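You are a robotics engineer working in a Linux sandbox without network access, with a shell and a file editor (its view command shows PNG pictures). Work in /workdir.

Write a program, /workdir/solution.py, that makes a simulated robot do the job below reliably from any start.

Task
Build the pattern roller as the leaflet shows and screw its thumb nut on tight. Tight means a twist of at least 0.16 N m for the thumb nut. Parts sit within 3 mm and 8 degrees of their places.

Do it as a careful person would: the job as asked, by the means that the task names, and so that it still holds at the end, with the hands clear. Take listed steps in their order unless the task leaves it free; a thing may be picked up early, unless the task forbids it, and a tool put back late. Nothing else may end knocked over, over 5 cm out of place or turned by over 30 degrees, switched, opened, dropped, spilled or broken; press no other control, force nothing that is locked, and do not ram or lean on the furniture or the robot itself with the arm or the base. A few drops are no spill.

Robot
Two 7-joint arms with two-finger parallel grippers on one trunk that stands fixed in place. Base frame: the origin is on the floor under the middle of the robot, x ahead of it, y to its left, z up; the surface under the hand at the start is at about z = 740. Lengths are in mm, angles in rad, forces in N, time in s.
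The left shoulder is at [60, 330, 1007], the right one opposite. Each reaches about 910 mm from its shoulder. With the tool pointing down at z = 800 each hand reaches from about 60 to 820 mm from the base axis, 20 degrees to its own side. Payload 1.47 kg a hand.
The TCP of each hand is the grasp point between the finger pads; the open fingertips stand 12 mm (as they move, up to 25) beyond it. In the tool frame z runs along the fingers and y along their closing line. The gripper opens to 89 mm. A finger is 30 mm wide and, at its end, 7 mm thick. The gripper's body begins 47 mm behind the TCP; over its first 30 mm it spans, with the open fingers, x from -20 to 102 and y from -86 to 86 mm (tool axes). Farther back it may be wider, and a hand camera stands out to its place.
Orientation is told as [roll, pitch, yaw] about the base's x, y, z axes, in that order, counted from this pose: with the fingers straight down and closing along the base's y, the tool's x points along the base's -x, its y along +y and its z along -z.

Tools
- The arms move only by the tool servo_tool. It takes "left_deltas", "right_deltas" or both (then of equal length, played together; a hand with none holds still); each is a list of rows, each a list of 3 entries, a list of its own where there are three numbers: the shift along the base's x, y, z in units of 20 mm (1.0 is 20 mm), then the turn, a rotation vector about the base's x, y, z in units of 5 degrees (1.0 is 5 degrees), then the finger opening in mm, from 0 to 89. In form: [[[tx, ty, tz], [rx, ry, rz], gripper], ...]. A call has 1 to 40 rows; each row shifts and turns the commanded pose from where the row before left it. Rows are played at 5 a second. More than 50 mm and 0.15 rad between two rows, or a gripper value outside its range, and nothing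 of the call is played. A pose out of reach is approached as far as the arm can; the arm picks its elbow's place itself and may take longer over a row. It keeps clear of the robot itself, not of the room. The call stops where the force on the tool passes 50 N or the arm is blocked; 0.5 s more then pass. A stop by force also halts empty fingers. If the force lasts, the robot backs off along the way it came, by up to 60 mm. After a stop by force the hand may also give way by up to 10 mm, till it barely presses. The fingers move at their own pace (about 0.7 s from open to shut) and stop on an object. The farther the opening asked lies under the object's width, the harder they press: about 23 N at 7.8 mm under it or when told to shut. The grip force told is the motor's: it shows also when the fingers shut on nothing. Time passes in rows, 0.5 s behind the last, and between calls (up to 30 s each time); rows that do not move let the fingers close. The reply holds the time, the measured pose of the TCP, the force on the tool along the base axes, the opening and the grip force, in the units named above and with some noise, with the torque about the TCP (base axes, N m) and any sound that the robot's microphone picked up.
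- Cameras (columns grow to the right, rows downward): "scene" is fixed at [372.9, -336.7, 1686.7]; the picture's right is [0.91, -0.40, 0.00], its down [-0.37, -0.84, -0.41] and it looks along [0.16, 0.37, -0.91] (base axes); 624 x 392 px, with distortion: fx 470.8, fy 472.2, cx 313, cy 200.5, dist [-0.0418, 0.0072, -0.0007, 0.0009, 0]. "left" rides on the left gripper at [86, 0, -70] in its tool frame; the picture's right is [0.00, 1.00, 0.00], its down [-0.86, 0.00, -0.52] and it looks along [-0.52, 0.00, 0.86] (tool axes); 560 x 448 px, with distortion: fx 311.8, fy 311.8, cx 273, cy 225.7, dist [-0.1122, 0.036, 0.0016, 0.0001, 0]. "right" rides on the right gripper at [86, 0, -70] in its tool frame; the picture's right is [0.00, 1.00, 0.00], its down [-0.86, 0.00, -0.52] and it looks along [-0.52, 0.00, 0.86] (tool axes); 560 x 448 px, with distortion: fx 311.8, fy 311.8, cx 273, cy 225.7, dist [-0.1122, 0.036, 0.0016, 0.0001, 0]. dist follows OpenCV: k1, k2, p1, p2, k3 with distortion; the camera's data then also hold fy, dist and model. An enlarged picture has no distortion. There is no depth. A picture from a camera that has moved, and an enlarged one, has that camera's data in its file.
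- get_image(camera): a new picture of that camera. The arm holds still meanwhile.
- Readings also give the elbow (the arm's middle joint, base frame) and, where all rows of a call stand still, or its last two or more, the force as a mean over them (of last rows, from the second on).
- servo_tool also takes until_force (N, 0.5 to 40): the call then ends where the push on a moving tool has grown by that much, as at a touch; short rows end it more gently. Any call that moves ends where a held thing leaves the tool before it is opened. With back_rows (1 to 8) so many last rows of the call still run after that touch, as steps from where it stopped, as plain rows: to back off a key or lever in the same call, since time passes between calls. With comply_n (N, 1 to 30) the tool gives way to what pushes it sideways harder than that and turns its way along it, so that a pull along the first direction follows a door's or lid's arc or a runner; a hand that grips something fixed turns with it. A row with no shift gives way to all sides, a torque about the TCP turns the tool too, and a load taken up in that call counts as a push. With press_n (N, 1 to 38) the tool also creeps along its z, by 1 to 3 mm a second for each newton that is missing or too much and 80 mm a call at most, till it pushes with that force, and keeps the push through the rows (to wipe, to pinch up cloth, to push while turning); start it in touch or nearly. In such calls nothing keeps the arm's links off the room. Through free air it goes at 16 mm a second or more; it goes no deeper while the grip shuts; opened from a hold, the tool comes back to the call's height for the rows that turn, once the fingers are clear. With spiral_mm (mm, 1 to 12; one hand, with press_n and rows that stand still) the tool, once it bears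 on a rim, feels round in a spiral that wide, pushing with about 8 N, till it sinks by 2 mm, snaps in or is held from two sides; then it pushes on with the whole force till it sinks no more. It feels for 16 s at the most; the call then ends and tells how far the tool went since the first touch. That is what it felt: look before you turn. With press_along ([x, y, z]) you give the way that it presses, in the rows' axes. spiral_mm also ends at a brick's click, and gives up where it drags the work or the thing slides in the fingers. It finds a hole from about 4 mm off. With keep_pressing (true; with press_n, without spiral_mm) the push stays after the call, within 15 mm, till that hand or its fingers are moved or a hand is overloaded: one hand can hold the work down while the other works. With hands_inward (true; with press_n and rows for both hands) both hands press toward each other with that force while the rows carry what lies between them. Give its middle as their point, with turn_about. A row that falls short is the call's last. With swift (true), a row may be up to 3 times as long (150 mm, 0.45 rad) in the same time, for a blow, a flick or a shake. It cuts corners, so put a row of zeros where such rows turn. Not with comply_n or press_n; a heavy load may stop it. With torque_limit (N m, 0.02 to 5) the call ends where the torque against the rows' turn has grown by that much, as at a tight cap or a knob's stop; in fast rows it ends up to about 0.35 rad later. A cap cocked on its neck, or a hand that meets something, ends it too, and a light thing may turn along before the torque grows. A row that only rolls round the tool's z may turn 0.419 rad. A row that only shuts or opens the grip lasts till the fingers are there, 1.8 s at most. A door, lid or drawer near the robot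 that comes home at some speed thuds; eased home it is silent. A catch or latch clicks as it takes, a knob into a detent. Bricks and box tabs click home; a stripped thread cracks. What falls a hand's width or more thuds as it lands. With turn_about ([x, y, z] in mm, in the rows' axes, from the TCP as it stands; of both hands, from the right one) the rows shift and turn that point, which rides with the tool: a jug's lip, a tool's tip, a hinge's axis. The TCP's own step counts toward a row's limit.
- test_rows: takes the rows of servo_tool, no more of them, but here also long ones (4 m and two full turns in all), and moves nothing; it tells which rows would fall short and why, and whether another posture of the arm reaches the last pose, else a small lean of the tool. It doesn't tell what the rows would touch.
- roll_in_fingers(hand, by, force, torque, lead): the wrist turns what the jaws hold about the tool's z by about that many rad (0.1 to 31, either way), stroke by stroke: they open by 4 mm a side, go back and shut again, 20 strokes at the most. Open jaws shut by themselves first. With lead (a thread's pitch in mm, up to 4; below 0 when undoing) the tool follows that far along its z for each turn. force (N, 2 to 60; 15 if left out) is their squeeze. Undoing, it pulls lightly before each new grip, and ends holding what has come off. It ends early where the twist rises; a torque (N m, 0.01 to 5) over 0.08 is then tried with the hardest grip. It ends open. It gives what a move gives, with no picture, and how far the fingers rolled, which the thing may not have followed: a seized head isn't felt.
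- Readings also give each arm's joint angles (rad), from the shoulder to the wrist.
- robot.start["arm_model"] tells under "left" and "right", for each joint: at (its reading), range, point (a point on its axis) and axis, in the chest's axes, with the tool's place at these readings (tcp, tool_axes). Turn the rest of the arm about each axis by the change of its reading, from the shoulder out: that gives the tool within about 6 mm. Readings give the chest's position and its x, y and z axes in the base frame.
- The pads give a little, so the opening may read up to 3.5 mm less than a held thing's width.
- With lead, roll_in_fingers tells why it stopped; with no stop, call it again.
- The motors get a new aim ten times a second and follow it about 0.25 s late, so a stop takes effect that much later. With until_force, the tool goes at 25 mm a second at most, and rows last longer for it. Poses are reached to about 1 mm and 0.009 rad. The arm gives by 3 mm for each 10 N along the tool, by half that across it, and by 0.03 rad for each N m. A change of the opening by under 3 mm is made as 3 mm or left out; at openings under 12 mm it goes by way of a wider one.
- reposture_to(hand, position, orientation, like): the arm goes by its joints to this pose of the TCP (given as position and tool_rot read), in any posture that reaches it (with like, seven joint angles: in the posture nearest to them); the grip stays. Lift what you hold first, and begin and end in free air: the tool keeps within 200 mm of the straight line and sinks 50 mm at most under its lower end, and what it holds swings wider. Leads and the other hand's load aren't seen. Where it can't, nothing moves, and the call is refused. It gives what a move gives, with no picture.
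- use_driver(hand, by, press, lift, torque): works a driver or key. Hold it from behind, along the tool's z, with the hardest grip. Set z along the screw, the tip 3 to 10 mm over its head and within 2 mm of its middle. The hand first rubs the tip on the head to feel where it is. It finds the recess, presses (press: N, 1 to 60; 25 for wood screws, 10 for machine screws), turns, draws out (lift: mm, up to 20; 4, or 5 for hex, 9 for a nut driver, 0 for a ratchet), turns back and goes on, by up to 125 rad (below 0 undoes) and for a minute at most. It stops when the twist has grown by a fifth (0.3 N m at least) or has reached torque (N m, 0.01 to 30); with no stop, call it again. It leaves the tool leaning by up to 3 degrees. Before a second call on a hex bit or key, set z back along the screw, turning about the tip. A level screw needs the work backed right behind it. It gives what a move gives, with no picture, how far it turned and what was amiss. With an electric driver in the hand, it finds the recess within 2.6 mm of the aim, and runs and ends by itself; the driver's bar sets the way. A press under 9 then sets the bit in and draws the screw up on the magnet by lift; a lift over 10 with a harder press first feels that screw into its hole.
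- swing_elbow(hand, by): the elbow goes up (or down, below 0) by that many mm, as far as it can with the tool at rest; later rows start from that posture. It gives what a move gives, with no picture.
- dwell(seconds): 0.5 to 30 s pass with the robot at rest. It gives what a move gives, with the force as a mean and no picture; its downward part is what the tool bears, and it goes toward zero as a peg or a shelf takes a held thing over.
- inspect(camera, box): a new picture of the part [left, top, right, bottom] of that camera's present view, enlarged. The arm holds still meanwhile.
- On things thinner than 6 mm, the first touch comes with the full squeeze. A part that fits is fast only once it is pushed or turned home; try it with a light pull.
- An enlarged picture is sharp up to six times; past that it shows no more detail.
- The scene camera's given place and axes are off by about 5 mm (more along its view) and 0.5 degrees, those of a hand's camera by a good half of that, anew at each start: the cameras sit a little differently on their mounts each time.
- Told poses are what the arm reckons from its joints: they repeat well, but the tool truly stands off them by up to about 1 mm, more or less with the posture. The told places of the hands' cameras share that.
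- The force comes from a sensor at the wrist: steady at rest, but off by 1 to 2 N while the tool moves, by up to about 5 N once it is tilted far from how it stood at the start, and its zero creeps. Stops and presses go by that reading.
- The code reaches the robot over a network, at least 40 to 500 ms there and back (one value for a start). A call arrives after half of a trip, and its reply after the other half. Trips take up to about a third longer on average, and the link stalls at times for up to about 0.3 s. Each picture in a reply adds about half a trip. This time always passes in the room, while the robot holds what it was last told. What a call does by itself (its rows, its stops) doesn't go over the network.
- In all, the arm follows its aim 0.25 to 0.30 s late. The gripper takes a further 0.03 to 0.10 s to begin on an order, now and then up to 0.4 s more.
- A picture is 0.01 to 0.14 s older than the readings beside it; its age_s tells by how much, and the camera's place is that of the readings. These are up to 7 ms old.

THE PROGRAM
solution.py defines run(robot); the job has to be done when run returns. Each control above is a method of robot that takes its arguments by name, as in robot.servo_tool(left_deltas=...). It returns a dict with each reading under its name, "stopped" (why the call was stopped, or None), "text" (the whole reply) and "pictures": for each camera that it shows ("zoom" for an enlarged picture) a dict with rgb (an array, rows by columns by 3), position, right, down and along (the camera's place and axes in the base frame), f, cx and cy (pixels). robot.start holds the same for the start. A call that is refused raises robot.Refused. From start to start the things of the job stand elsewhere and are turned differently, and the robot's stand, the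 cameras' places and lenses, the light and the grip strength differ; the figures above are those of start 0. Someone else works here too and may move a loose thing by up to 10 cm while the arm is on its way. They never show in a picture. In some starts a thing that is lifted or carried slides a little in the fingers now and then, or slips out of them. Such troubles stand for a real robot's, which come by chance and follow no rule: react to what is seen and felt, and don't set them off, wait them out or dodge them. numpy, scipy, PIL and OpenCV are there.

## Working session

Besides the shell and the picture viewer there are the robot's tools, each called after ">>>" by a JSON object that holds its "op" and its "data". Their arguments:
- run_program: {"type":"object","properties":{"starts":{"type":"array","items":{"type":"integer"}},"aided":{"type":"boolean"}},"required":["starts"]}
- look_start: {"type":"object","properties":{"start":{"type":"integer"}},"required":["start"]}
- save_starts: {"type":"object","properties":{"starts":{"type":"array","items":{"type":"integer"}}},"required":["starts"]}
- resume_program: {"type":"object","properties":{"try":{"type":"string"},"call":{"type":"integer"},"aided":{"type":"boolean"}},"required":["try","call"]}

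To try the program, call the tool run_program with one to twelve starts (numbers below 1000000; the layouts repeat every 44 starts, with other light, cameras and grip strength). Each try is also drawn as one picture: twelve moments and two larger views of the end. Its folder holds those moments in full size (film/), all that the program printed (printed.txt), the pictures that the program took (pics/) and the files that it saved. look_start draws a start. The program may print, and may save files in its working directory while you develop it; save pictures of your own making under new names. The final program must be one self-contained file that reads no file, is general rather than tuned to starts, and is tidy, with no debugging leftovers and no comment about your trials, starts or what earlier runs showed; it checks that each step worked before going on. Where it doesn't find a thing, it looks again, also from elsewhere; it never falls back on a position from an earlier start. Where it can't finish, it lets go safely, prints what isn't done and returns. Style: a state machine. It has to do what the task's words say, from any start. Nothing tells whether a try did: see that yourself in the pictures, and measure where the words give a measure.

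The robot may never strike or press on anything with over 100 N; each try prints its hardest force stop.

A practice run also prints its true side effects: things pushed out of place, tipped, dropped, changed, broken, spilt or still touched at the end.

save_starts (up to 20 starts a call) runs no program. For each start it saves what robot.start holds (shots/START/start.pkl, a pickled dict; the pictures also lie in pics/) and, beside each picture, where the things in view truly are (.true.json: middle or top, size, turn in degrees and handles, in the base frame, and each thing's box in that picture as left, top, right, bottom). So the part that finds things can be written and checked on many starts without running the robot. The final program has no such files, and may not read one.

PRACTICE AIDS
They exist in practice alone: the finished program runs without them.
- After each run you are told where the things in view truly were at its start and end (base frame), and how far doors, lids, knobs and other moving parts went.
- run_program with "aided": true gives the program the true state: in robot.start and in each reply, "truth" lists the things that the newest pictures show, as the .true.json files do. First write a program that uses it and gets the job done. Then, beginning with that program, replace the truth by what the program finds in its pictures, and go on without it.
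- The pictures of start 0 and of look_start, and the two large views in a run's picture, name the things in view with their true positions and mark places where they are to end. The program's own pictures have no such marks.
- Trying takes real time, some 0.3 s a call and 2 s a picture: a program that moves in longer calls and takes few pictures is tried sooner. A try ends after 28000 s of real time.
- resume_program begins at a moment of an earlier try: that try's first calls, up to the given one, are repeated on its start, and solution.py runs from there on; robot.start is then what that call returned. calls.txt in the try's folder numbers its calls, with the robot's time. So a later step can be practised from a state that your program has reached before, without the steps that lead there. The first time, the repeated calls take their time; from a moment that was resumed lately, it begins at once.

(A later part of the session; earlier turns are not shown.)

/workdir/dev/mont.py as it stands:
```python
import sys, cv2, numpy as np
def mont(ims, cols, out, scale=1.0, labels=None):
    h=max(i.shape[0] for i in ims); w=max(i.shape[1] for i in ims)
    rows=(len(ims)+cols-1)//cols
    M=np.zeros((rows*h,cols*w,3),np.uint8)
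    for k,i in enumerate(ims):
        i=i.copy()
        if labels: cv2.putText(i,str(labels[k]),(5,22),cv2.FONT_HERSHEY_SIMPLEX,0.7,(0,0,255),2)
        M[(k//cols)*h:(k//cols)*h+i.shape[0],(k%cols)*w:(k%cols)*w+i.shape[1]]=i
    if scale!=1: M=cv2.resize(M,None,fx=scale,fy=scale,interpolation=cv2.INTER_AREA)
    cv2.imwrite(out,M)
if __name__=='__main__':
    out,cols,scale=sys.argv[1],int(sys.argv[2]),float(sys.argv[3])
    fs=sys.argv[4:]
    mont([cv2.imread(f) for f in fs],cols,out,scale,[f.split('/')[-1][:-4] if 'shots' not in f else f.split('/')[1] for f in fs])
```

>>> {"op": "run_program", "data": {"starts": [7,10,33,37,41,43], "aided": true}}

```text
start 7: the program ran to its end; ended at 1889 s after 1147 calls; force stops 0; side effects: roller nut on the floor; picture: runs/015_start7/film.png
truly, at the start (base frame, mm): roller core middle [528.0, 289.0, 799.0], turned -65.0 degrees; blue pattern ring middle [669.0, -87.0, 756.0], turned -75.0 degrees; wooden spacer middle [482.0, 126.0, 753.0], turned -64.0 degrees; black pattern ring middle [575.0, 210.0, 756.0], turned -90.0 degrees; wooden spacer middle [709.0, -166.0, 753.0], turned -132.0 degrees; orange pattern ring middle [575.0, -220.0, 756.0], turned -90.0 degrees; wooden spacer middle [479.0, -253.0, 753.0], turned -100.0 degrees; pink pattern ring middle [722.0, 90.0, 756.0], turned 180.0 degrees; end collar middle [598.0, 140.0, 753.0], turned 2.0 degrees; thumb nut middle [455.0, 11.0, 749.0], turned 60.0 degrees; grey work board middle [605.0, 0.0, 755.0], turned -90.0 degrees; pattern roller frame middle [617.0, 0.0, 807.0], turned -90.0 degrees
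truly, at the end (base frame, mm): roller core middle [536.0, 0.0, 804.0], turned 15.0 degrees; blue pattern ring middle [535.0, 0.0, 767.0], turned -75.0 degrees; black pattern ring middle [536.0, 0.0, 790.0], turned -71.0 degrees; orange pattern ring middle [536.0, -1.0, 813.0], turned -63.0 degrees; pink pattern ring middle [536.0, -1.0, 835.0], turned 90.0 degrees; end collar middle [536.0, 0.0, 847.0], turned 171.0 degrees
82 it slips out of the fingers; 147 it wasn't where it seemed to be; 209 there is no room to grasp it; 212 it wasn't where it seemed to be; 277 it wasn't where it seemed to be; 352 the fingers miss it; 382 it can't be grasped straight; 433 it slips out of the fingers; 509 it has moved; 561 it slips out of the fingers; 644 it slips out of the fingers; 738 it slips out of the fingers; 780 it has moved; 831 it slips out of the fingers; 915 it slips out of the fingers; 997 it slips out of the fingers; 1082 it slips out of the fingers; 1116 there is no room to grasp it; 1127 there is no room to grasp it; 1187 it slips out of the fingers; 1238 it slips out of the fingers; 1320 it can't be grasped straight; 1339 it slips out of the fingers; 1406 the fingers miss it; 1423 the fingers miss it; 1424 it wasn't where it seemed to be; 1454 it wasn't found; 1529 it wasn't where it seemed to be; 1579 it wasn't where it seemed to be; 1612 it wasn't found; 1631 it isn't in its place on the axle; 1662 it wasn't found; 1737 it wasn't where it seemed to be; 1789 it wasn't where it seemed to be; 1820 it wasn't found; 1867 it wasn't found; Stopped at the thumb nut: it wasn't found.
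Not done: thumb nut

start 10: the program ran to its end; ended at 1156 s after 789 calls; force stops 0; side effects: none; picture: runs/015_start10/film.png
truly, at the start (base frame, mm): roller core middle [401.0, -255.0, 752.0], turned -90.0 degrees; blue pattern ring middle [698.0, -325.0, 756.0], turned -42.0 degrees; wooden spacer middle [504.0, -33.0, 753.0], turned -156.0 degrees; black pattern ring middle [575.0, 110.0, 756.0], turned -90.0 degrees; wooden spacer middle [589.0, -232.0, 753.0], turned -8.0 degrees; orange pattern ring middle [575.0, -320.0, 756.0], turned -90.0 degrees; wooden spacer middle [571.0, -393.0, 753.0], turned 174.0 degrees; pink pattern ring middle [726.0, -9.0, 756.0], turned 79.0 degrees; end collar middle [736.0, 108.0, 753.0], turned 13.0 degrees; thumb nut middle [507.0, 28.0, 756.0], turned 105.0 degrees; grey work board middle [605.0, -100.0, 755.0], turned -90.0 degrees
truly, at the end (base frame, mm): blue pattern ring middle [536.0, -100.0, 767.0], turned 57.0 degrees; black pattern ring middle [536.0, -100.0, 790.0], turned -136.0 degrees; orange pattern ring middle [536.0, -100.0, 813.0], turned -100.0 degrees; pink pattern ring middle [536.0, -100.0, 835.0], turned -73.0 degrees; end collar middle [535.0, -100.0, 847.0], turned 17.0 degrees; thumb nut middle [535.0, -100.0, 861.0], turned 62.0 degrees; pattern roller frame middle [616.0, -100.0, 807.0], turned -90.0 degrees; grey work board middle [605.0, -100.0, 755.0], turned -90.0 degrees; leaflet middle [880.0, -92.0, 873.0], turned -91.0 degrees
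104 it can't be grasped straight; 129 it slips out of the fingers; 152 it slips out of the fingers; 239 it slips out of the fingers; 330 it slips out of the fingers; 425 it slips out of the fingers; 508 it slips out of the fingers; 592 it slips out of the fingers; 678 it slips out of the fingers; 763 it slips out of the fingers; 847 it slips out of the fingers; 850 it isn't in its place on the axle; 907 it slips out of the fingers; 971 it slips out of the fingers; 1024 it slips out of the fingers; 1027 it isn't in its place on the axle; 1081 it slips out of the fingers; skipped tightening

start 33: the program ran to its end; ended at 1512 s after 807 calls; force stops 0; side effects: none; picture: runs/015_start33/film.png
truly, at the start (base frame, mm): roller core middle [550.0, -158.0, 799.0], turned -55.0 degrees; blue pattern ring middle [703.0, -149.0, 756.0], turned -115.0 degrees; wooden spacer middle [510.0, 145.0, 751.0], turned 178.0 degrees; black pattern ring middle [625.0, 210.0, 756.0], turned -90.0 degrees; wooden spacer middle [789.0, -137.0, 753.0], turned -39.0 degrees; orange pattern ring middle [619.0, -148.0, 756.0], turned 71.0 degrees; wooden spacer middle [635.0, -313.0, 752.0], turned -35.0 degrees; pink pattern ring middle [732.0, 133.0, 756.0], turned 83.0 degrees; end collar middle [715.0, 220.0, 753.0], turned -90.0 degrees; thumb nut middle [547.0, 54.0, 756.0], turned 73.0 degrees; grey work board middle [655.0, 0.0, 755.0], turned -90.0 degrees; pattern roller frame middle [667.0, 0.0, 807.0], turned -90.0 degrees
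truly, at the end (base frame, mm): roller core middle [585.0, 0.0, 804.0], turned -105.0 degrees; blue pattern ring middle [585.0, -1.0, 767.0], turned -111.0 degrees; black pattern ring middle [586.0, 0.0, 790.0], turned -26.0 degrees; orange pattern ring middle [585.0, -1.0, 813.0], turned 165.0 degrees; pink pattern ring middle [586.0, 0.0, 835.0], turned 79.0 degrees; end collar middle [584.0, 0.0, 847.0], turned -28.0 degrees; thumb nut middle [584.0, 0.0, 867.0], turned -12.0 degrees; pattern roller frame middle [666.0, 0.0, 807.0], turned -90.0 degrees; grey work board middle [655.0, 0.0, 755.0], turned -90.0 degrees; leaflet middle [920.0, 0.0, 873.0], turned -90.0 degrees
92 it slips out of the fingers; 198 it can't be grasped straight; 260 it slips out of the fingers; 362 it slips out of the fingers; 462 it slips out of the fingers; 599 it slips out of the fingers; 697 it slips out of the fingers; 806 it slips out of the fingers; 906 it slips out of the fingers; 1007 it slips out of the fingers; 1116 it slips out of the fingers; 1186 it slips out of the fingers; 1261 it slips out of the fingers; 1265 it isn't in its place on the axle; 1331 it slips out of the fingers; 1414 it slips out of the fingers; 1418 it isn't in its place on the axle; skipped tightening

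start 37: the program ran to its end; ended at 1013 s after 612 calls; force stops 0; side effects: roller nut on the floor; picture: runs/015_start37/film.png
truly, at the start (base frame, mm): roller core middle [481.0, -91.0, 799.0], turned -83.0 degrees; blue pattern ring middle [650.0, -81.0, 756.0], turned -168.0 degrees; wooden spacer middle [528.0, 57.0, 753.0], turned 34.0 degrees; black pattern ring middle [581.0, 168.0, 756.0], turned 72.0 degrees; wooden spacer middle [718.0, -117.0, 753.0], turned 111.0 degrees; orange pattern ring middle [575.0, -220.0, 756.0], turned -90.0 degrees; wooden spacer middle [460.0, -237.0, 752.0], turned 77.0 degrees; pink pattern ring middle [696.0, 122.0, 756.0], turned -91.0 degrees; end collar middle [688.0, 219.0, 753.0], turned 145.0 degrees; thumb nut middle [558.0, 264.0, 756.0], turned -172.0 degrees; grey work board middle [605.0, 0.0, 755.0], turned -90.0 degrees; pattern roller frame middle [617.0, 0.0, 807.0], turned -90.0 degrees
truly, at the end (base frame, mm): roller core middle [536.0, 0.0, 804.0], turned -85.0 degrees; blue pattern ring middle [536.0, 0.0, 767.0], turned -128.0 degrees; black pattern ring middle [536.0, 0.0, 790.0], turned 37.0 degrees; orange pattern ring middle [536.0, 0.0, 813.0], turned -86.0 degrees; pink pattern ring middle [536.0, 0.0, 835.0], turned -91.0 degrees; end collar middle [536.0, 0.0, 847.0], turned 142.0 degrees
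85 it slips out of the fingers; 108 it slips out of the fingers; 111 it isn't in its place on the axle; 124 it isn't in its place on the axle; 139 it isn't in its place on the axle; 255 it slips out of the fingers; 342 it slips out of the fingers; 444 it slips out of the fingers; 526 it slips out of the fingers; 608 it slips out of the fingers; 696 it slips out of the fingers; 798 it slips out of the fingers; 880 it slips out of the fingers; 937 it wasn't where it seemed to be; 1000 there is no room to grasp it; 1003 there is no room to grasp it; 1005 there is no room to grasp it; 1008 there is no room to grasp it; Stopped at the thumb nut: there is no room to grasp it.
Not done: thumb nut

start 41: the program ran to its end; ended at 182 s after 80 calls; force stops 0; side effects: none; picture: runs/015_start41/film.png
truly, at the start (base frame, mm): roller core middle [521.0, 271.0, 799.0], turned -146.0 degrees; blue pattern ring middle [705.0, -37.0, 756.0], turned -118.0 degrees; wooden spacer middle [554.0, 110.0, 753.0], turned 172.0 degrees; black pattern ring middle [621.0, 222.0, 756.0], turned -17.0 degrees; wooden spacer middle [777.0, -69.0, 753.0], turned 175.0 degrees; orange pattern ring middle [625.0, -170.0, 756.0], turned -90.0 degrees; wooden spacer middle [694.0, -214.0, 753.0], turned -113.0 degrees; pink pattern ring middle [776.0, 179.0, 756.0], turned 94.0 degrees; end collar middle [685.0, 121.0, 753.0], turned -90.0 degrees; thumb nut middle [517.0, -76.0, 756.0], turned 115.0 degrees; grey work board middle [655.0, 50.0, 755.0], turned -90.0 degrees; pattern roller frame middle [666.0, 50.0, 807.0], turned -90.0 degrees
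truly, at the end (base frame, mm): roller core middle [501.0, 351.0, 752.0], turned 6.0 degrees; blue pattern ring middle [705.0, -37.0, 756.0], turned -118.0 degrees; wooden spacer middle [554.0, 112.0, 753.0], turned 175.0 degrees; black pattern ring middle [621.0, 222.0, 756.0], turned -17.0 degrees; wooden spacer middle [777.0, -69.0, 753.0], turned 175.0 degrees; orange pattern ring middle [625.0, -170.0, 756.0], turned -90.0 degrees; wooden spacer middle [694.0, -214.0, 753.0], turned -113.0 degrees; pink pattern ring middle [776.0, 179.0, 756.0], turned 94.0 degrees; end collar middle [685.0, 121.0, 753.0], turned -90.0 degrees; thumb nut middle [517.0, -76.0, 756.0], turned 115.0 degrees
86 it slips out of the fingers; 164 there is no room to grasp it; 169 there is no room to grasp it; 173 there is no room to grasp it; 177 there is no room to grasp it; Stopped at the core: there is no room to grasp it.
Not done: core, blue ring, spacer, black ring, spacer, orange ring, spacer, pink ring, end collar, thumb nut

start 43: the program ran to its end; ended at 1364 s after 812 calls; force stops 0; side effects: none; picture: runs/015_start43/film.png
truly, at the start (base frame, mm): roller core middle [535.0, 317.0, 799.0], turned -24.0 degrees; blue pattern ring middle [631.0, 135.0, 756.0], turned 84.0 degrees; wooden spacer middle [676.0, -256.0, 753.0], turned 160.0 degrees; black pattern ring middle [643.0, 219.0, 756.0], turned -81.0 degrees; wooden spacer middle [616.0, -103.0, 753.0], turned 67.0 degrees; orange pattern ring middle [708.0, -127.0, 756.0], turned -115.0 degrees; wooden spacer middle [608.0, -31.0, 753.0], turned -14.0 degrees; pink pattern ring middle [681.0, -13.0, 756.0], turned -94.0 degrees; end collar middle [776.0, 112.0, 753.0],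 turned 34.0 degrees; thumb nut middle [522.0, -45.0, 756.0], turned -94.0 degrees; pattern roller frame middle [666.0, 50.0, 807.0], turned -90.0 degrees; grey work board middle [655.0, 50.0, 755.0], turned -90.0 degrees
truly, at the end (base frame, mm): roller core middle [585.0, 50.0, 804.0], turned -9.0 degrees; blue pattern ring middle [586.0, 50.0, 767.0], turned 21.0 degrees; black pattern ring middle [586.0, 50.0, 790.0], turned -76.0 degrees; orange pattern ring middle [586.0, 50.0, 813.0], turned -151.0 degrees; pink pattern ring middle [586.0, 50.0, 835.0], turned 90.0 degrees; end collar middle [586.0, 50.0, 847.0], turned -52.0 degrees; thumb nut middle [445.0, 171.0, 747.0], turned 75.0 degrees
76 it slips out of the fingers; 176 it slips out of the fingers; 280 it slips out of the fingers; 383 it slips out of the fingers; 483 it slips out of the fingers; 576 it slips out of the fingers; 672 it slips out of the fingers; 764 it slips out of the fingers; 861 it slips out of the fingers; 962 it slips out of the fingers; 1036 it slips out of the fingers; 1106 it slips out of the fingers; 1187 it can't be grasped straight; 1206 it slips out of the fingers; 1265 it slips out of the fingers; 1336 it swings in the fingers; 1338 it swings in the fingers; 1340 it swings in the fingers; 1341 it swings in the fingers; 1343 it swings in the fingers; 1345 it swings in the fingers; Stopped at the thumb nut: it swings in the fingers.
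Not done: thumb nut
```

```bash
cd /workdir; python dev/sum.py runs/015_start7 runs/015_start10 runs/015_start33 | sed 's/!!it slips out of the fingers [0-9] AFTER_SLIP/SLIP/g' | cut -c1-330
```

```text
== runs/015_start7
SURVEY 
  35.7 core L14:.97 Gl(-0,0,0) C:.87/.87 <heard: thud> SLIP SURVEY {210 -4 748] tilt 90 } 
  111.0 core L29:.12 t20 !!it wasn't where it seemed to be 1 SURVEY 
  177.3 core L43:.47 t93 !!there is no room to grasp it 1 
  208.8 core L45:.25 t99 !!it wasn't where it seemed to be 2 SURVEY 
  243.1 core L59:.32 t103 !!it wasn't where it seemed to be 3 SURVEY 
  306.3 core L73:.82 t90 Gr(-34,36,54) C:.72/.34 !!the fingers miss it 1 
  351.6 core L76:.81 t90 Gr(-34,36,54) C:.75/.37 SET_DOWN H78:.62/.61(-2.3,-2.0,t54) Gr(0,54,132) !!it can't be grasped straight 1 
  381.9 core L80:.87 Gr(-0,0,0) C:.80/.84 H82:.73/.82(-0.4,-0.4,t0) T:.60 th-1.4 th-0.7 S84:.74/.61(-0.1) 
  416.3 blue L86:.84 Gr(-0,0,0) C:.79/.83 <heard: thud> SLIP SURVEY {483 8 764] tilt 9 } 
  463.9 blue L101:.81 t9 Gl(-2,1,10) C:.32/.26 !!it has moved 1 
  509.2 blue L104:.80 t9 Gl(-2,1,10) C:.36/.26 H106:.80/.83(0.1,0.2,t1) T:.66 th-3.1 th+27.7 S108:.61/.56(1.2) 
  540.5 space L110:.91 Gr(-0,0,0) C:.89/.83 <heard: thud> SLIP SURVEY {482 126 753] tilt 0 } {709 -166 753] tilt 0 } {493 -88 753] tilt 0 } 
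  591.9 space L125:.95 Gl(0,0,0) C:.88/.80 H127:.84/.69(-0.4,0.4,t0) T:.66 th-2.6 th+0.1 S129:.63/.62(-0.9) 
  626.4 black L131:.90 Gl(0,0,0) C:.76/.76 SLIP SURVEY {500 19 771] tilt 39 } 
  673.5 black L146:.76 t39 Gl(-20,39,0) C:.75/.64 H148:.70/.64(0.3,0.5,t1) T:.64 th-2.1 th-0.3 S150:.55/.49(0.0) 
  717.4 space L152:.91 Gr(-0,0,0) C:.87/.86 <heard: thud> SLIP SURVEY {709 -166 753] tilt 0 } {501 -27 756] tilt 8 } 
  767.6 space L167:.83 Gr(40,6,6) C:.21/.15 !!it has moved 1 
  779.5 space L170:.81 Gr(40,6,6) C:.19/.12 H172:.80/.56(-1.0,2.5,t8) T:.59 th-2.8 th+1.1 S174:.65/.34(0.2) 
  812.6 orang L176:.78 Gr(0,0,0) C:.79/.78 SLIP SURVEY {396 12 747] tilt 0 } 
  860.7 orang L191:.88 Gl(0,0,0) C:.79/.78 H193:.84/.66(-0.4,-0.3,t0) T:.59 th-3.1 th-0.2 S195:.61/.56(0.1) 
  894.3 space L197:.89 Gr(-0,0,0) C:.85/.77 <heard: thud> SLIP SURVEY {600 -78 753] tilt 0 } 
  945.9 space L212:.90 Gr(-0,0,0) C:.84/.81 H214:.82/.63(-0.5,0.3,t0) T:.66 th-2.5 th-0.4 S216:.58/.52(-1.5) 
  975.5 pink L218:.89 Gl(0,6,6) C:.77/.91 <heard: thud> SLIP SURVEY {615 54 756] tilt 0 } 
  1027.6 pink L233:.89 Gl(90,0,0) C:.77/.87 H235:.82/.62(-0.3,-0.4,t0) T:.61 th-1.8 th-0.1 S237:.68/.70(-0.7) 
  1065.0 end L239:.97 Gl(0,0,0) C:.94/.97 < heard: thud> SLIP SURVEY {490 0 756] tilt 173 } 
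  1111.5 end L254:.89 !!there is no room to grasp it 1 
  1115.6 end L256:.82 !!there is no room to grasp it 2 
  1126.8 end L258:.91 t7 Gr(-2,27,20) C:.87/.91 H260:.81/.67(-0.2,-0.1,t1) T:.48 th-1.0 th-0.1 S262:.82/.81(-1.1) 
  1165.6 thumb L264:.75 t19 Gl(-1,25,6) C:.79/.82 <heard: thud> SLIP SURVEY {397 7 747] tilt 180 } 
  1216.2 thumb L279:.89 Gl(20,0,0) C:.43/.68 <heard: thud> SLIP SURVEY {490 4 762] tilt 90 } 
  1267.8 thumb L294:.78 t90 Gl(21,48,42) C:.76/.70 SET_DOWN H296:.78/.74(-0.8,-0.7,t42) Gl(60,34,116) !!it can't be grasped straight 1 
  1320.5 thumb L298:.91 Gl(-0,0,0) C:.82/.91 SLIP SURVEY < heard: thud> {-302 1320 13] tilt 90 } 
  1369.7 thumb L313:.52 t87 Gr(4,40,48) C:.40/.35 !!the fingers miss it 1 
  1405.8 thumb L316:.43 t91 Gr(3,38,54) C:.44/.41 !!the fingers miss it 2 
  1422.7 thumb L319:.39 t90 !!it wasn't where it seemed to be 1 SURVEY !!it wasn't found 1 SURVEY 
  1504.3 thumb L345:.46 t96 !!it wasn't where it seemed to be 2 SURVEY 
  1560.2 thumb L359:.33 t89 !!it wasn't where it seemed to be 3 SURVEY !!it wasn't found 2 S372:.20/.17(-2.5) !!it isn't in its place on the axle 1 SURVEY !!it wasn't found 3 SURVEY 
  1710.5 thumb L398:.48 t87 !!it wasn't where it seemed to be 4 SURVEY 
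  1767.8 thumb L412:.39 t91 !!it wasn't where it seemed to be 5 SURVEY !!it wasn't found 4 SURVEY !!it wasn't found 5 GIVE_UP
== runs/015_start10
SURVEY 
  36.9 core L14:.86 t95 Gl(1,42,54) C:.89/.83 SET_DOWN H16:.78/.79(0.1,-0.0,t54) Gl(60,54,116) !!it can't be grasped straight 1 
  104.4 core L18:.96 Gr(0,0,0) C:.84/.86 SLIP S20:.73/.56(1.8) {535 -100 804] tilt 0 } 
  132.2 blue L22:.84 Gr(0,0,0) C:.78/.81 <heard: thud> SLIP SURVEY {523 -133 762] tilt 15 } 
  185.0 blue L37:.78 t15 Gr(-99,21,6) C:.83/.83 H39:.85/.82(0.1,0.2,t1) T:.54 th-3.6 th-0.2 S41:.60/.61(-0.1) 
  220.5 space L43:.91 Gr(80,0,0) C:.90/.82 < heard: thud> SLIP SURVEY {505 -49 753] tilt 0 } {589 -232 753] tilt 0 } {571 -393 753] tilt 0 } 
  273.4 space L58:.91 Gr(90,6,6) C:.88/.86 H60:.83/.77(0.1,0.4,t1) T:.53 th-2.8 th-0.3 S62:.66/.55(-0.1) 
  308.6 black L64:.90 Gl(0,0,0) C:.74/.82 <heard: thud> SLIP SURVEY {487 -114 765] tilt 23 } 
  362.4 black L79:.77 t23 Gr(41,23,0) C:.77/.70 H81:.81/.75(0.0,-0.2,t1) T:.60 th-1.5 th+0.1 S83:.57/.52(0.5) 
  406.0 space L85:.92 Gr(0,0,0) C:.89/.85 SLIP SURVEY {589 -232 753] tilt 0 } {485 -77 753] tilt 180 } 
  456.2 space L100:.91 Gr(-0,0,0) C:.78/.68 H102:.84/.73(0.1,0.6,t1) T:.56 th-2.7 th-0.8 S104:.65/.62(-0.5) 
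  490.6 orang L106:.82 Gr(0,0,0) C:.79/.80 <heard: thud> SLIP SURVEY {553 -258 756] tilt 0 } 
  541.4 orang L121:.81 Gr(10,0,0) C:.82/.80 H123:.85/.84(0.0,-0.2,t0) T:.51 th-3.1 th-0.3 S125:.60/.57(-0.7) 
  574.2 space L127:.93 Gr(-0,0,0) C:.87/.88 <heard: thud> SLIP SURVEY {563 -191 753] tilt 0 } 
  625.5 space L142:.90 Gr(-20,0,0) C:.86/.75 H144:.84/.72(0.2,0.6,t1) T:.58 th-1.5 th-0.3 S146:.63/.48(-0.6) 
  657.6 pink L148:.82 Gr(10,14,14) C:.78/.73 SLIP SURVEY {407 -38 747] tilt 0 } 
  709.7 pink L163:.82 Gr(-0,0,0) C:.78/.87 H165:.82/.80(-0.7,-0.4,t0) T:.50 th-1.6 th-0.4 S167:.68/.57(-0.6) 
  741.2 end L169:.84 Gl(-20,6,6) C:.89/.96 <heard: thud> SLIP SURVEY {678 58 753] tilt 0 } 
  792.9 end L184:.81 Gl(0,0,0) C:.91/.94 H186:.83/.63(-0.2,-0.2,t1) T:.61 th-1.9 th-0.6 S188:.82/.79(-1.2) 
  827.7 thumb L190:.92 Gl(-0,0,0) C:.81/.91 <heard: thud> SLIP S192:.17/.07(-1.8) !!it isn't in its place on the axle 1 SURVEY {483 -163 756] tilt 0 } 
  885.5 thumb L206:.91 Gr(-100,6,6) C:.80/.85 <heard: thud> SLIP SURVEY {371 -142 747] tilt 180 } 
  939.8 thumb L221:.87 Gr(0,0,0) C:.47/.71 <heard: thud> SLIP SURVEY {437 -112 747] tilt 180 } 
  1002.6 thumb L236:.88 Gr(-30,6,6) C:.35/.63 <heard: thud> SLIP S238:.20/.08(-3.0) !!it isn't in its place on the axle 1 SURVEY {406 -122 747] tilt 180 } 
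  1060.7 thumb L252:.89 Gr(-20,0,0) C:.49/.64 <heard: thud> SLIP SURVEY {351 -73 747] tilt 180 } 
  1112.7 thumb L267:.89 Gr(-0,0,0) C:.44/.71 H269:.76/.63(-3.0,-4.3,t1) T:.47 th+0.7 S271:.75/.71(-2.6) TIGHTEN
== runs/015_start33
SURVEY 
  43.4 core L14:.95 Gr(-0,0,0) C:.82/.88 <heard: thud> SLIP SURVEY {352 -276 753] tilt 96 } 
  130.7 core L29:.80 t96 Gr(40,42,54) C:.90/.82 SET_DOWN H31:.63/.41(-0.2,-0.2,t54) Gr(-30,54,109) !!it can't be grasped straight 1 
  197.9 core L33:.94 Gr(-0,0,0) C:.82/.88 H35:.77/.84(-0.2,-0.0,t0) T:.56 th-2.3 th-0.7 S37:.78/.57(0.2) 
  239.1 blue L39:.80 Gr(0,0,0) C:.78/.79 <heard: thud> SLIP SURVEY {700 -148 756] tilt 0 } 
  299.8 blue L54:.82 Gr(0,0,0) C:.77/.78 H56:.86/.85(-0.6,-1.0,t0) T:.71 th-1.5 th-1.3 S58:.62/.58(-0.9) 
  338.4 space L60:.83 t27 Gl(1,27,0) C:.86/.93 <heard: thud> SLIP SURVEY {535 172 753] tilt 180 } {789 -137 753] tilt 0 } {635 -313 752] tilt 31 } 
  399.3 space L75:.91 Gl(-0,0,0) C:.89/.84 H77:.81/.69(-0.8,0.3,t0) T:.64 th-2.8 th-0.8 S79:.59/.34(-0.5) 
  440.0 black L81:.77 Gl(-0,0,0) C:.69/.72 <heard: thud> SLIP SURVEY {565 49 767] tilt 22 } 
  499.1 black L96:.59 t22 Gl(-64,17,20) C:.66/.53 H98:.66/.64(0.1,0.6,t1) T:.68 th-1.4 th-1.0 S100:.47/.40(-1.4) 
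  573.2 space L102:.91 Gr(10,14,14) C:.83/.76 <heard: thud> SLIP SURVEY {652 -69 753] tilt 0 } {635 -313 752] tilt 31 } 
  637.5 space L117:.91 Gr(0,0,0) C:.90/.81 H119:.86/.65(-0.9,-0.1,t1) T:.67 th-2.2 th-0.9 S121:.64/.60(-1.2) 
  674.9 orang L123:.78 Gr(0,0,0) C:.77/.80 <heard: thud> SLIP SURVEY {570 -51 758] tilt 5 } 
  736.5 orang L138:.75 Gr(-90,10,10) C:.31/.54 H140:.87/.78(0.2,1.9,t5) T:.69 th-1.3 th-0.6 S142:.61/.55(-0.6) 
  781.6 space L144:.82 t31 Gr(-90,31,0) C:.87/.83 <heard: thud> SLIP SURVEY {594 -198 753] tilt 0 } 
  843.7 space L159:.92 Gr(0,0,0) C:.85/.77 H161:.85/.70(-0.1,0.2,t1) T:.63 th-0.8 th-0.9 S163:.60/.50(-1.5) 
  879.5 pink L165:.80 Gl(0,0,0) C:.73/.82 < heard: thud> SLIP SURVEY {728 133 756] tilt 0 } 
  942.5 pink L180:.79 Gl(-0,0,0) C:.74/.79 H182:.81/.80(-0.8,-0.9,t0) T:.62 th-3.3 th+0.0 S184:.63/.66(-1.6) 
  984.3 end L186:.88 Gl(0,0,0) C:.90/.95 <heard: thud> SLIP SURVEY {526 -12 753] tilt 180 } 
  1044.0 end L201:.90 Gr(-20,20,20) C:.92/.93 H203:.87/.71(-0.2,-0.3,t0) T:.62 th-1.0 th-0.4 S205:.85/.78(-0.6) 
  1083.7 thumb L207:.92 Gl(120,6,6) C:.77/.77 <heard: thud> SLIP SURVEY {535 -3 756] tilt 0 } 
  1154.0 thumb L222:.90 Gr(-30,20,20) C:.80/.84 <heard: thud> SLIP SURVEY {524 11 756] tilt 0 } 
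  1225.8 thumb L237:.91 Gl(40,20,20) C:.75/.74 SLIP S239:.19/.06(-3.1) !!it isn't in its place on the axle 1 SURVEY {427 16 747] tilt 180 } 
  1303.1 thumb L253:.90 Gl(-0,0,0) C:.34/.66 <heard: thud> SLIP SURVEY {499 5 747] tilt 180 } 
  1368.0 thumb L268:.88 Gl(20,20,20) C:.48/.71 SLIP S270:.22/.09(-2.9) !!it isn't in its place on the axle 1 SURVEY {474 19 747] tilt 0 } 
  1457.0 thumb L284:.91 Gl(20,0,0) C:.75/.84 H286:.73/.71(-0.8,-0.5,t1) T:.57 th-0.2 S288:.80/.76(6.0) TIGHTEN
```

```bash
cd /workdir; python dev/sum.py runs/015_start37 runs/015_start41 runs/015_start43 | sed 's/!!it slips out of the fingers [0-9] AFTER_SLIP/SLIP/g' | cut -c1-330
```

```text
== runs/015_start37
SURVEY 
  36.2 core L14:.92 Gr(-0,0,0) C:.80/.86 <heard: thud> SLIP S16:.63/.39(2.3) {535 0 804] tilt 0 } 
  88.3 blue L18:.90 Gr(-0,0,0) C:.76/.83 <heard: thud> SLIP S20:.18/.13(2.7) !!it isn't in its place on the axle 1 PRESS_DOWN S21:.17/.13(2.1) !!it isn't in its place on the axle 2 PRESS_DOWN S22:.15/.08(2.5) !!it isn't in its place on the axle 3 SURVEY {499 2 762] tilt 15 } 
  171.2 blue L36:.79 t15 Gl(-38,20,6) C:.82/.87 H38:.82/.75(0.0,0.5,t1) T:.61 th-1.6 th+0.0 S40:.63/.59(-0.7) 
  235.5 space L42:.92 Gl(70,6,6) C:.90/.88 SLIP SURVEY {490 53 753] tilt 180 } {718 -117 753] tilt 0 } {460 -237 752] tilt 29 } 
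  286.2 space L57:.92 Gl(-20,0,0) C:.92/.90 H59:.85/.72(-0.7,0.3,t0) T:.64 th-2.9 th-0.9 S61:.69/.61(0.4) 
  322.5 black L63:.88 Gl(-0,0,0) C:.77/.76 SLIP SURVEY {486 -14 767] tilt 28 } 
  372.2 black L78:.73 t28 Gr(40,28,0) C:.75/.66 H80:.83/.74(-0.2,-0.4,t1) T:.67 th-2.9 th-1.0 S82:.57/.49(-0.5) 
  425.5 space L84:.91 Gr(-0,0,0) C:.90/.87 SLIP SURVEY {503 -120 753] tilt 0 } {460 -237 751] tilt 29 } 
  476.1 space L99:.91 Gr(-0,0,0) C:.87/.87 H101:.87/.73(0.6,0.5,t0) T:.58 th-1.0 th-0.5 S103:.65/.51(-1.3) 
  508.1 orang L105:.85 Gr(-0,0,0) C:.80/.81 <heard: thud> SLIP SURVEY {543 -138 756] tilt 0 } 
  557.9 orang L120:.81 Gr(0,0,0) C:.78/.81 H122:.88/.81(-0.8,-0.4,t0) T:.66 th-3.6 th-0.0 S124:.60/.55(-1.7) 
  589.7 space L126:.90 t30 Gr(-0,30,0) C:.94/.88 SLIP SURVEY {474 -1 753] tilt 180 } 
  639.3 space L141:.93 Gr(-20,0,0) C:.58/.43 H143:.90/.49(-0.9,1.8,t4) T:.60 th-1.6 th+1.0 S145:.63/.51(-0.6) 
  673.8 pink L147:.89 Gl(-0,0,0) C:.81/.91 <heard: thud> SLIP SURVEY {648 89 756] tilt 0 } 
  726.5 pink L162:.88 Gl(-0,0,0) C:.82/.89 H164:.85/.85(-0.4,-0.5,t0) T:.62 th-1.9 th-0.8 S166:.68/.68(-1.6) 
  779.8 end L168:.87 Gl(-0,0,0) C:.94/.94 <heard: thud> SLIP SURVEY {605 120 753] tilt 0 } 
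  828.1 end L183:.89 Gl(-0,0,0) C:.93/.93 H185:.86/.79(-0.3,0.1,t0) T:.63 th-1.1 th-0.4 S187:.81/.82(-1.4) 
  861.3 thumb L189:.90 Gl(0,0,0) C:.78/.86 SLIP SURVEY <heard: thud, thud> {-306 1599 13] tilt 90 } 
  910.5 thumb L204:.45 t90 !!it wasn't where it seemed to be 1 SURVEY 
  970.8 thumb L218:.53 t91 !!there is no room to grasp it 1 
  999.8 thumb L220:.55 t86 !!there is no room to grasp it 2 
  1002.6 thumb L222:.48 t72 !!there is no room to grasp it 3 
  1005.4 thumb L224:.56 t90 !!there is no room to grasp it 4 GIVE_UP
== runs/015_start41
SURVEY 
  49.4 core L14:.95 Gl(0,0,0) C:.83/.88 <heard: thud> SLIP SURVEY {501 351 752] tilt 95 } 
  127.8 core L29:.87 t95 !!there is no room to grasp it 1 
  164.5 core L31:.89 t95 !!there is no room to grasp it 2 
  168.6 core L33:.87 t95 !!there is no room to grasp it 3 
  172.8 core L35:.89 t95 !!there is no room to grasp it 4 GIVE_UP
== runs/015_start43
SURVEY 
  42.9 core L14:.97 Gl(-0,0,0) C:.87/.87 <heard: thud> SLIP SURVEY {535 314 799] tilt 0 } 
  111.4 core L29:.98 Gl(0,0,0) C:.88/.87 H31:.75/.60(-0.2,0.1,t1) T:.70 th-1.5 th-0.5 S33:.74/.57(-0.7) 
  155.8 blue L35:.92 Gl(-20,0,0) C:.79/.82 <heard: thud> SLIP SURVEY {594 99 758] tilt 5 } 
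  211.1 blue L50:.89 t5 Gl(70,15,10) C:.84/.84 H52:.84/.75(-0.1,0.6,t1) T:.55 th-1.4 th-0.8 S54:.62/.63(-0.1) 
  256.0 space L56:.93 Gr(10,0,0) C:.86/.79 <heard: thud> SLIP SURVEY {676 -256 753] tilt 0 } {616 -103 753] tilt 0 } {605 -24 753] tilt 0 } 
  316.8 space L71:.93 Gr(-40,0,0) C:.84/.76 H73:.80/.70(-0.0,1.0,t1) T:.47 th-1.9 th-0.2 S75:.62/.64(0.1) 
  358.7 black L77:.91 Gl(-0,0,0) C:.78/.71 <heard: thud> SLIP SURVEY {642 217 756] tilt 0 } 
  418.3 black L92:.92 Gl(-0,0,0) C:.77/.70 H94:.80/.73(-0.1,-0.2,t0) T:.52 th-2.5 th-0.5 S96:.58/.51(-0.9) 
  459.0 space L98:.92 Gr(0,0,0) C:.85/.82 < heard: thud> SLIP SURVEY {676 -256 753] tilt 0 } {613 -94 753] tilt 0 } 
  519.5 space L113:.92 Gr(0,0,0) C:.86/.83 H115:.82/.70(0.2,1.1,t0) T:.51 th-2.5 th+0.5 S117:.64/.51(-1.3) 
  555.0 orang L119:.83 Gr(-0,0,0) C:.77/.81 <heard: thud> SLIP SURVEY {669 -76 756] tilt 0 } 
  614.0 orang L134:.86 Gr(40,0,0) C:.77/.81 H136:.85/.74(-0.2,0.3,t0) T:.52 th-2.8 th+0.0 S138:.60/.53(0.4) 
  650.6 space L140:.91 Gr(0,0,0) C:.81/.74 < heard: thud> SLIP SURVEY {640 -171 753] tilt 0 } 
  707.8 space L155:.92 Gr(0,0,0) C:.84/.85 H157:.81/.59(0.2,1.6,t2) T:.52 th-1.1 th+1.2 S159:.59/.35(-0.5) 
  742.6 pink L161:.88 Gr(50,0,0) C:.78/.93 SLIP SURVEY {562 -23 756] tilt 180 } 
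  800.5 pink L176:.84 Gr(40,0,0) C:.77/.91 H178:.79/.75(-0.5,-0.1,t0) T:.49 th-2.6 th-0.3 S180:.66/.72(-0.8) 
  836.3 end L182:.95 Gl(0,14,14) C:.94/.95 <heard: thud> SLIP SURVEY {723 104 753] tilt 0 } 
  896.2 end L197:.94 Gl(90,6,6) C:.92/.93 H199:.85/.76(-0.9,-0.2,t0) T:.57 th-1.6 th-0.7 S201:.85/.80(-1.4) 
  937.4 thumb L203:.90 Gr(-0,0,0) C:.79/.86 <heard: thud> SLIP SURVEY {533 53 756] tilt 0 } 
  1000.7 thumb L218:.90 Gl(30,20,20) C:.78/.82 <heard: thud> SLIP SURVEY {477 62 747] tilt 180 } 
  1071.8 thumb L233:.86 Gl(30,0,0) C:.40/.70 SLIP SURVEY {547 50 756] tilt 0 } 
  1141.3 thumb L248:.90 Gl(0,36,36) C:.83/.91 SET_DOWN H250:.79/.79(0.1,-0.2,t37) Gl(0,37,37) !!it can't be grasped straight 1 
  1187.3 thumb L252:.89 Gl(-0,0,0) C:.82/.90 < heard: thud> SLIP SURVEY {408 221 747] tilt 180 } 
  1240.7 thumb L267:.88 Gl(-0,0,0) C:.42/.68 SLIP SURVEY < heard: thud> {509 105 753] tilt 144 } 
  1298.2 thumb L282:.72 t37 Gl(-0,31,6) C:.73/.75 H284:.65/.72(-0.2,-0.2,t14) !!it swings in the fingers 1 H285:.64/.71(-0.0,-0.0,t13) !!it swings in the fingers 2 H286:.64/.71(0.1,0.1,t13) !!it swings in the fingers 3 H287:.65/.72(-0.0,-0.1,t13) !!it swings in the fingers 4 H288:.65/.71(-0.1,0.0,t13) !!it swings in the fingers 
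```

```bash
cd /workdir; R=runs/015_start; python dev/mont.py view/m1.png 4 0.75 ${R}7/o279_locate.jpg ${R}7/o280_confirm.jpg ${R}10/o221_locate.jpg ${R}10/o222_confirm.jpg ${R}10/o269_held.jpg ${R}10/o271_seat.jpg ${R}43/o282_locate.jpg ${R}43/o283_confirm.jpg ${R}41/o029_locate.jpg ${R}7/o073_locate.jpg ${R}7/o074_confirm.jpg ${R}7/o043_locate.jpg ${R}7/o101_locate.jpg ${R}7/o102_confirm.jpg ${R}7/o167_locate.jpg ${R}7/o254_locate.jpg
```

```text
(no output)
```

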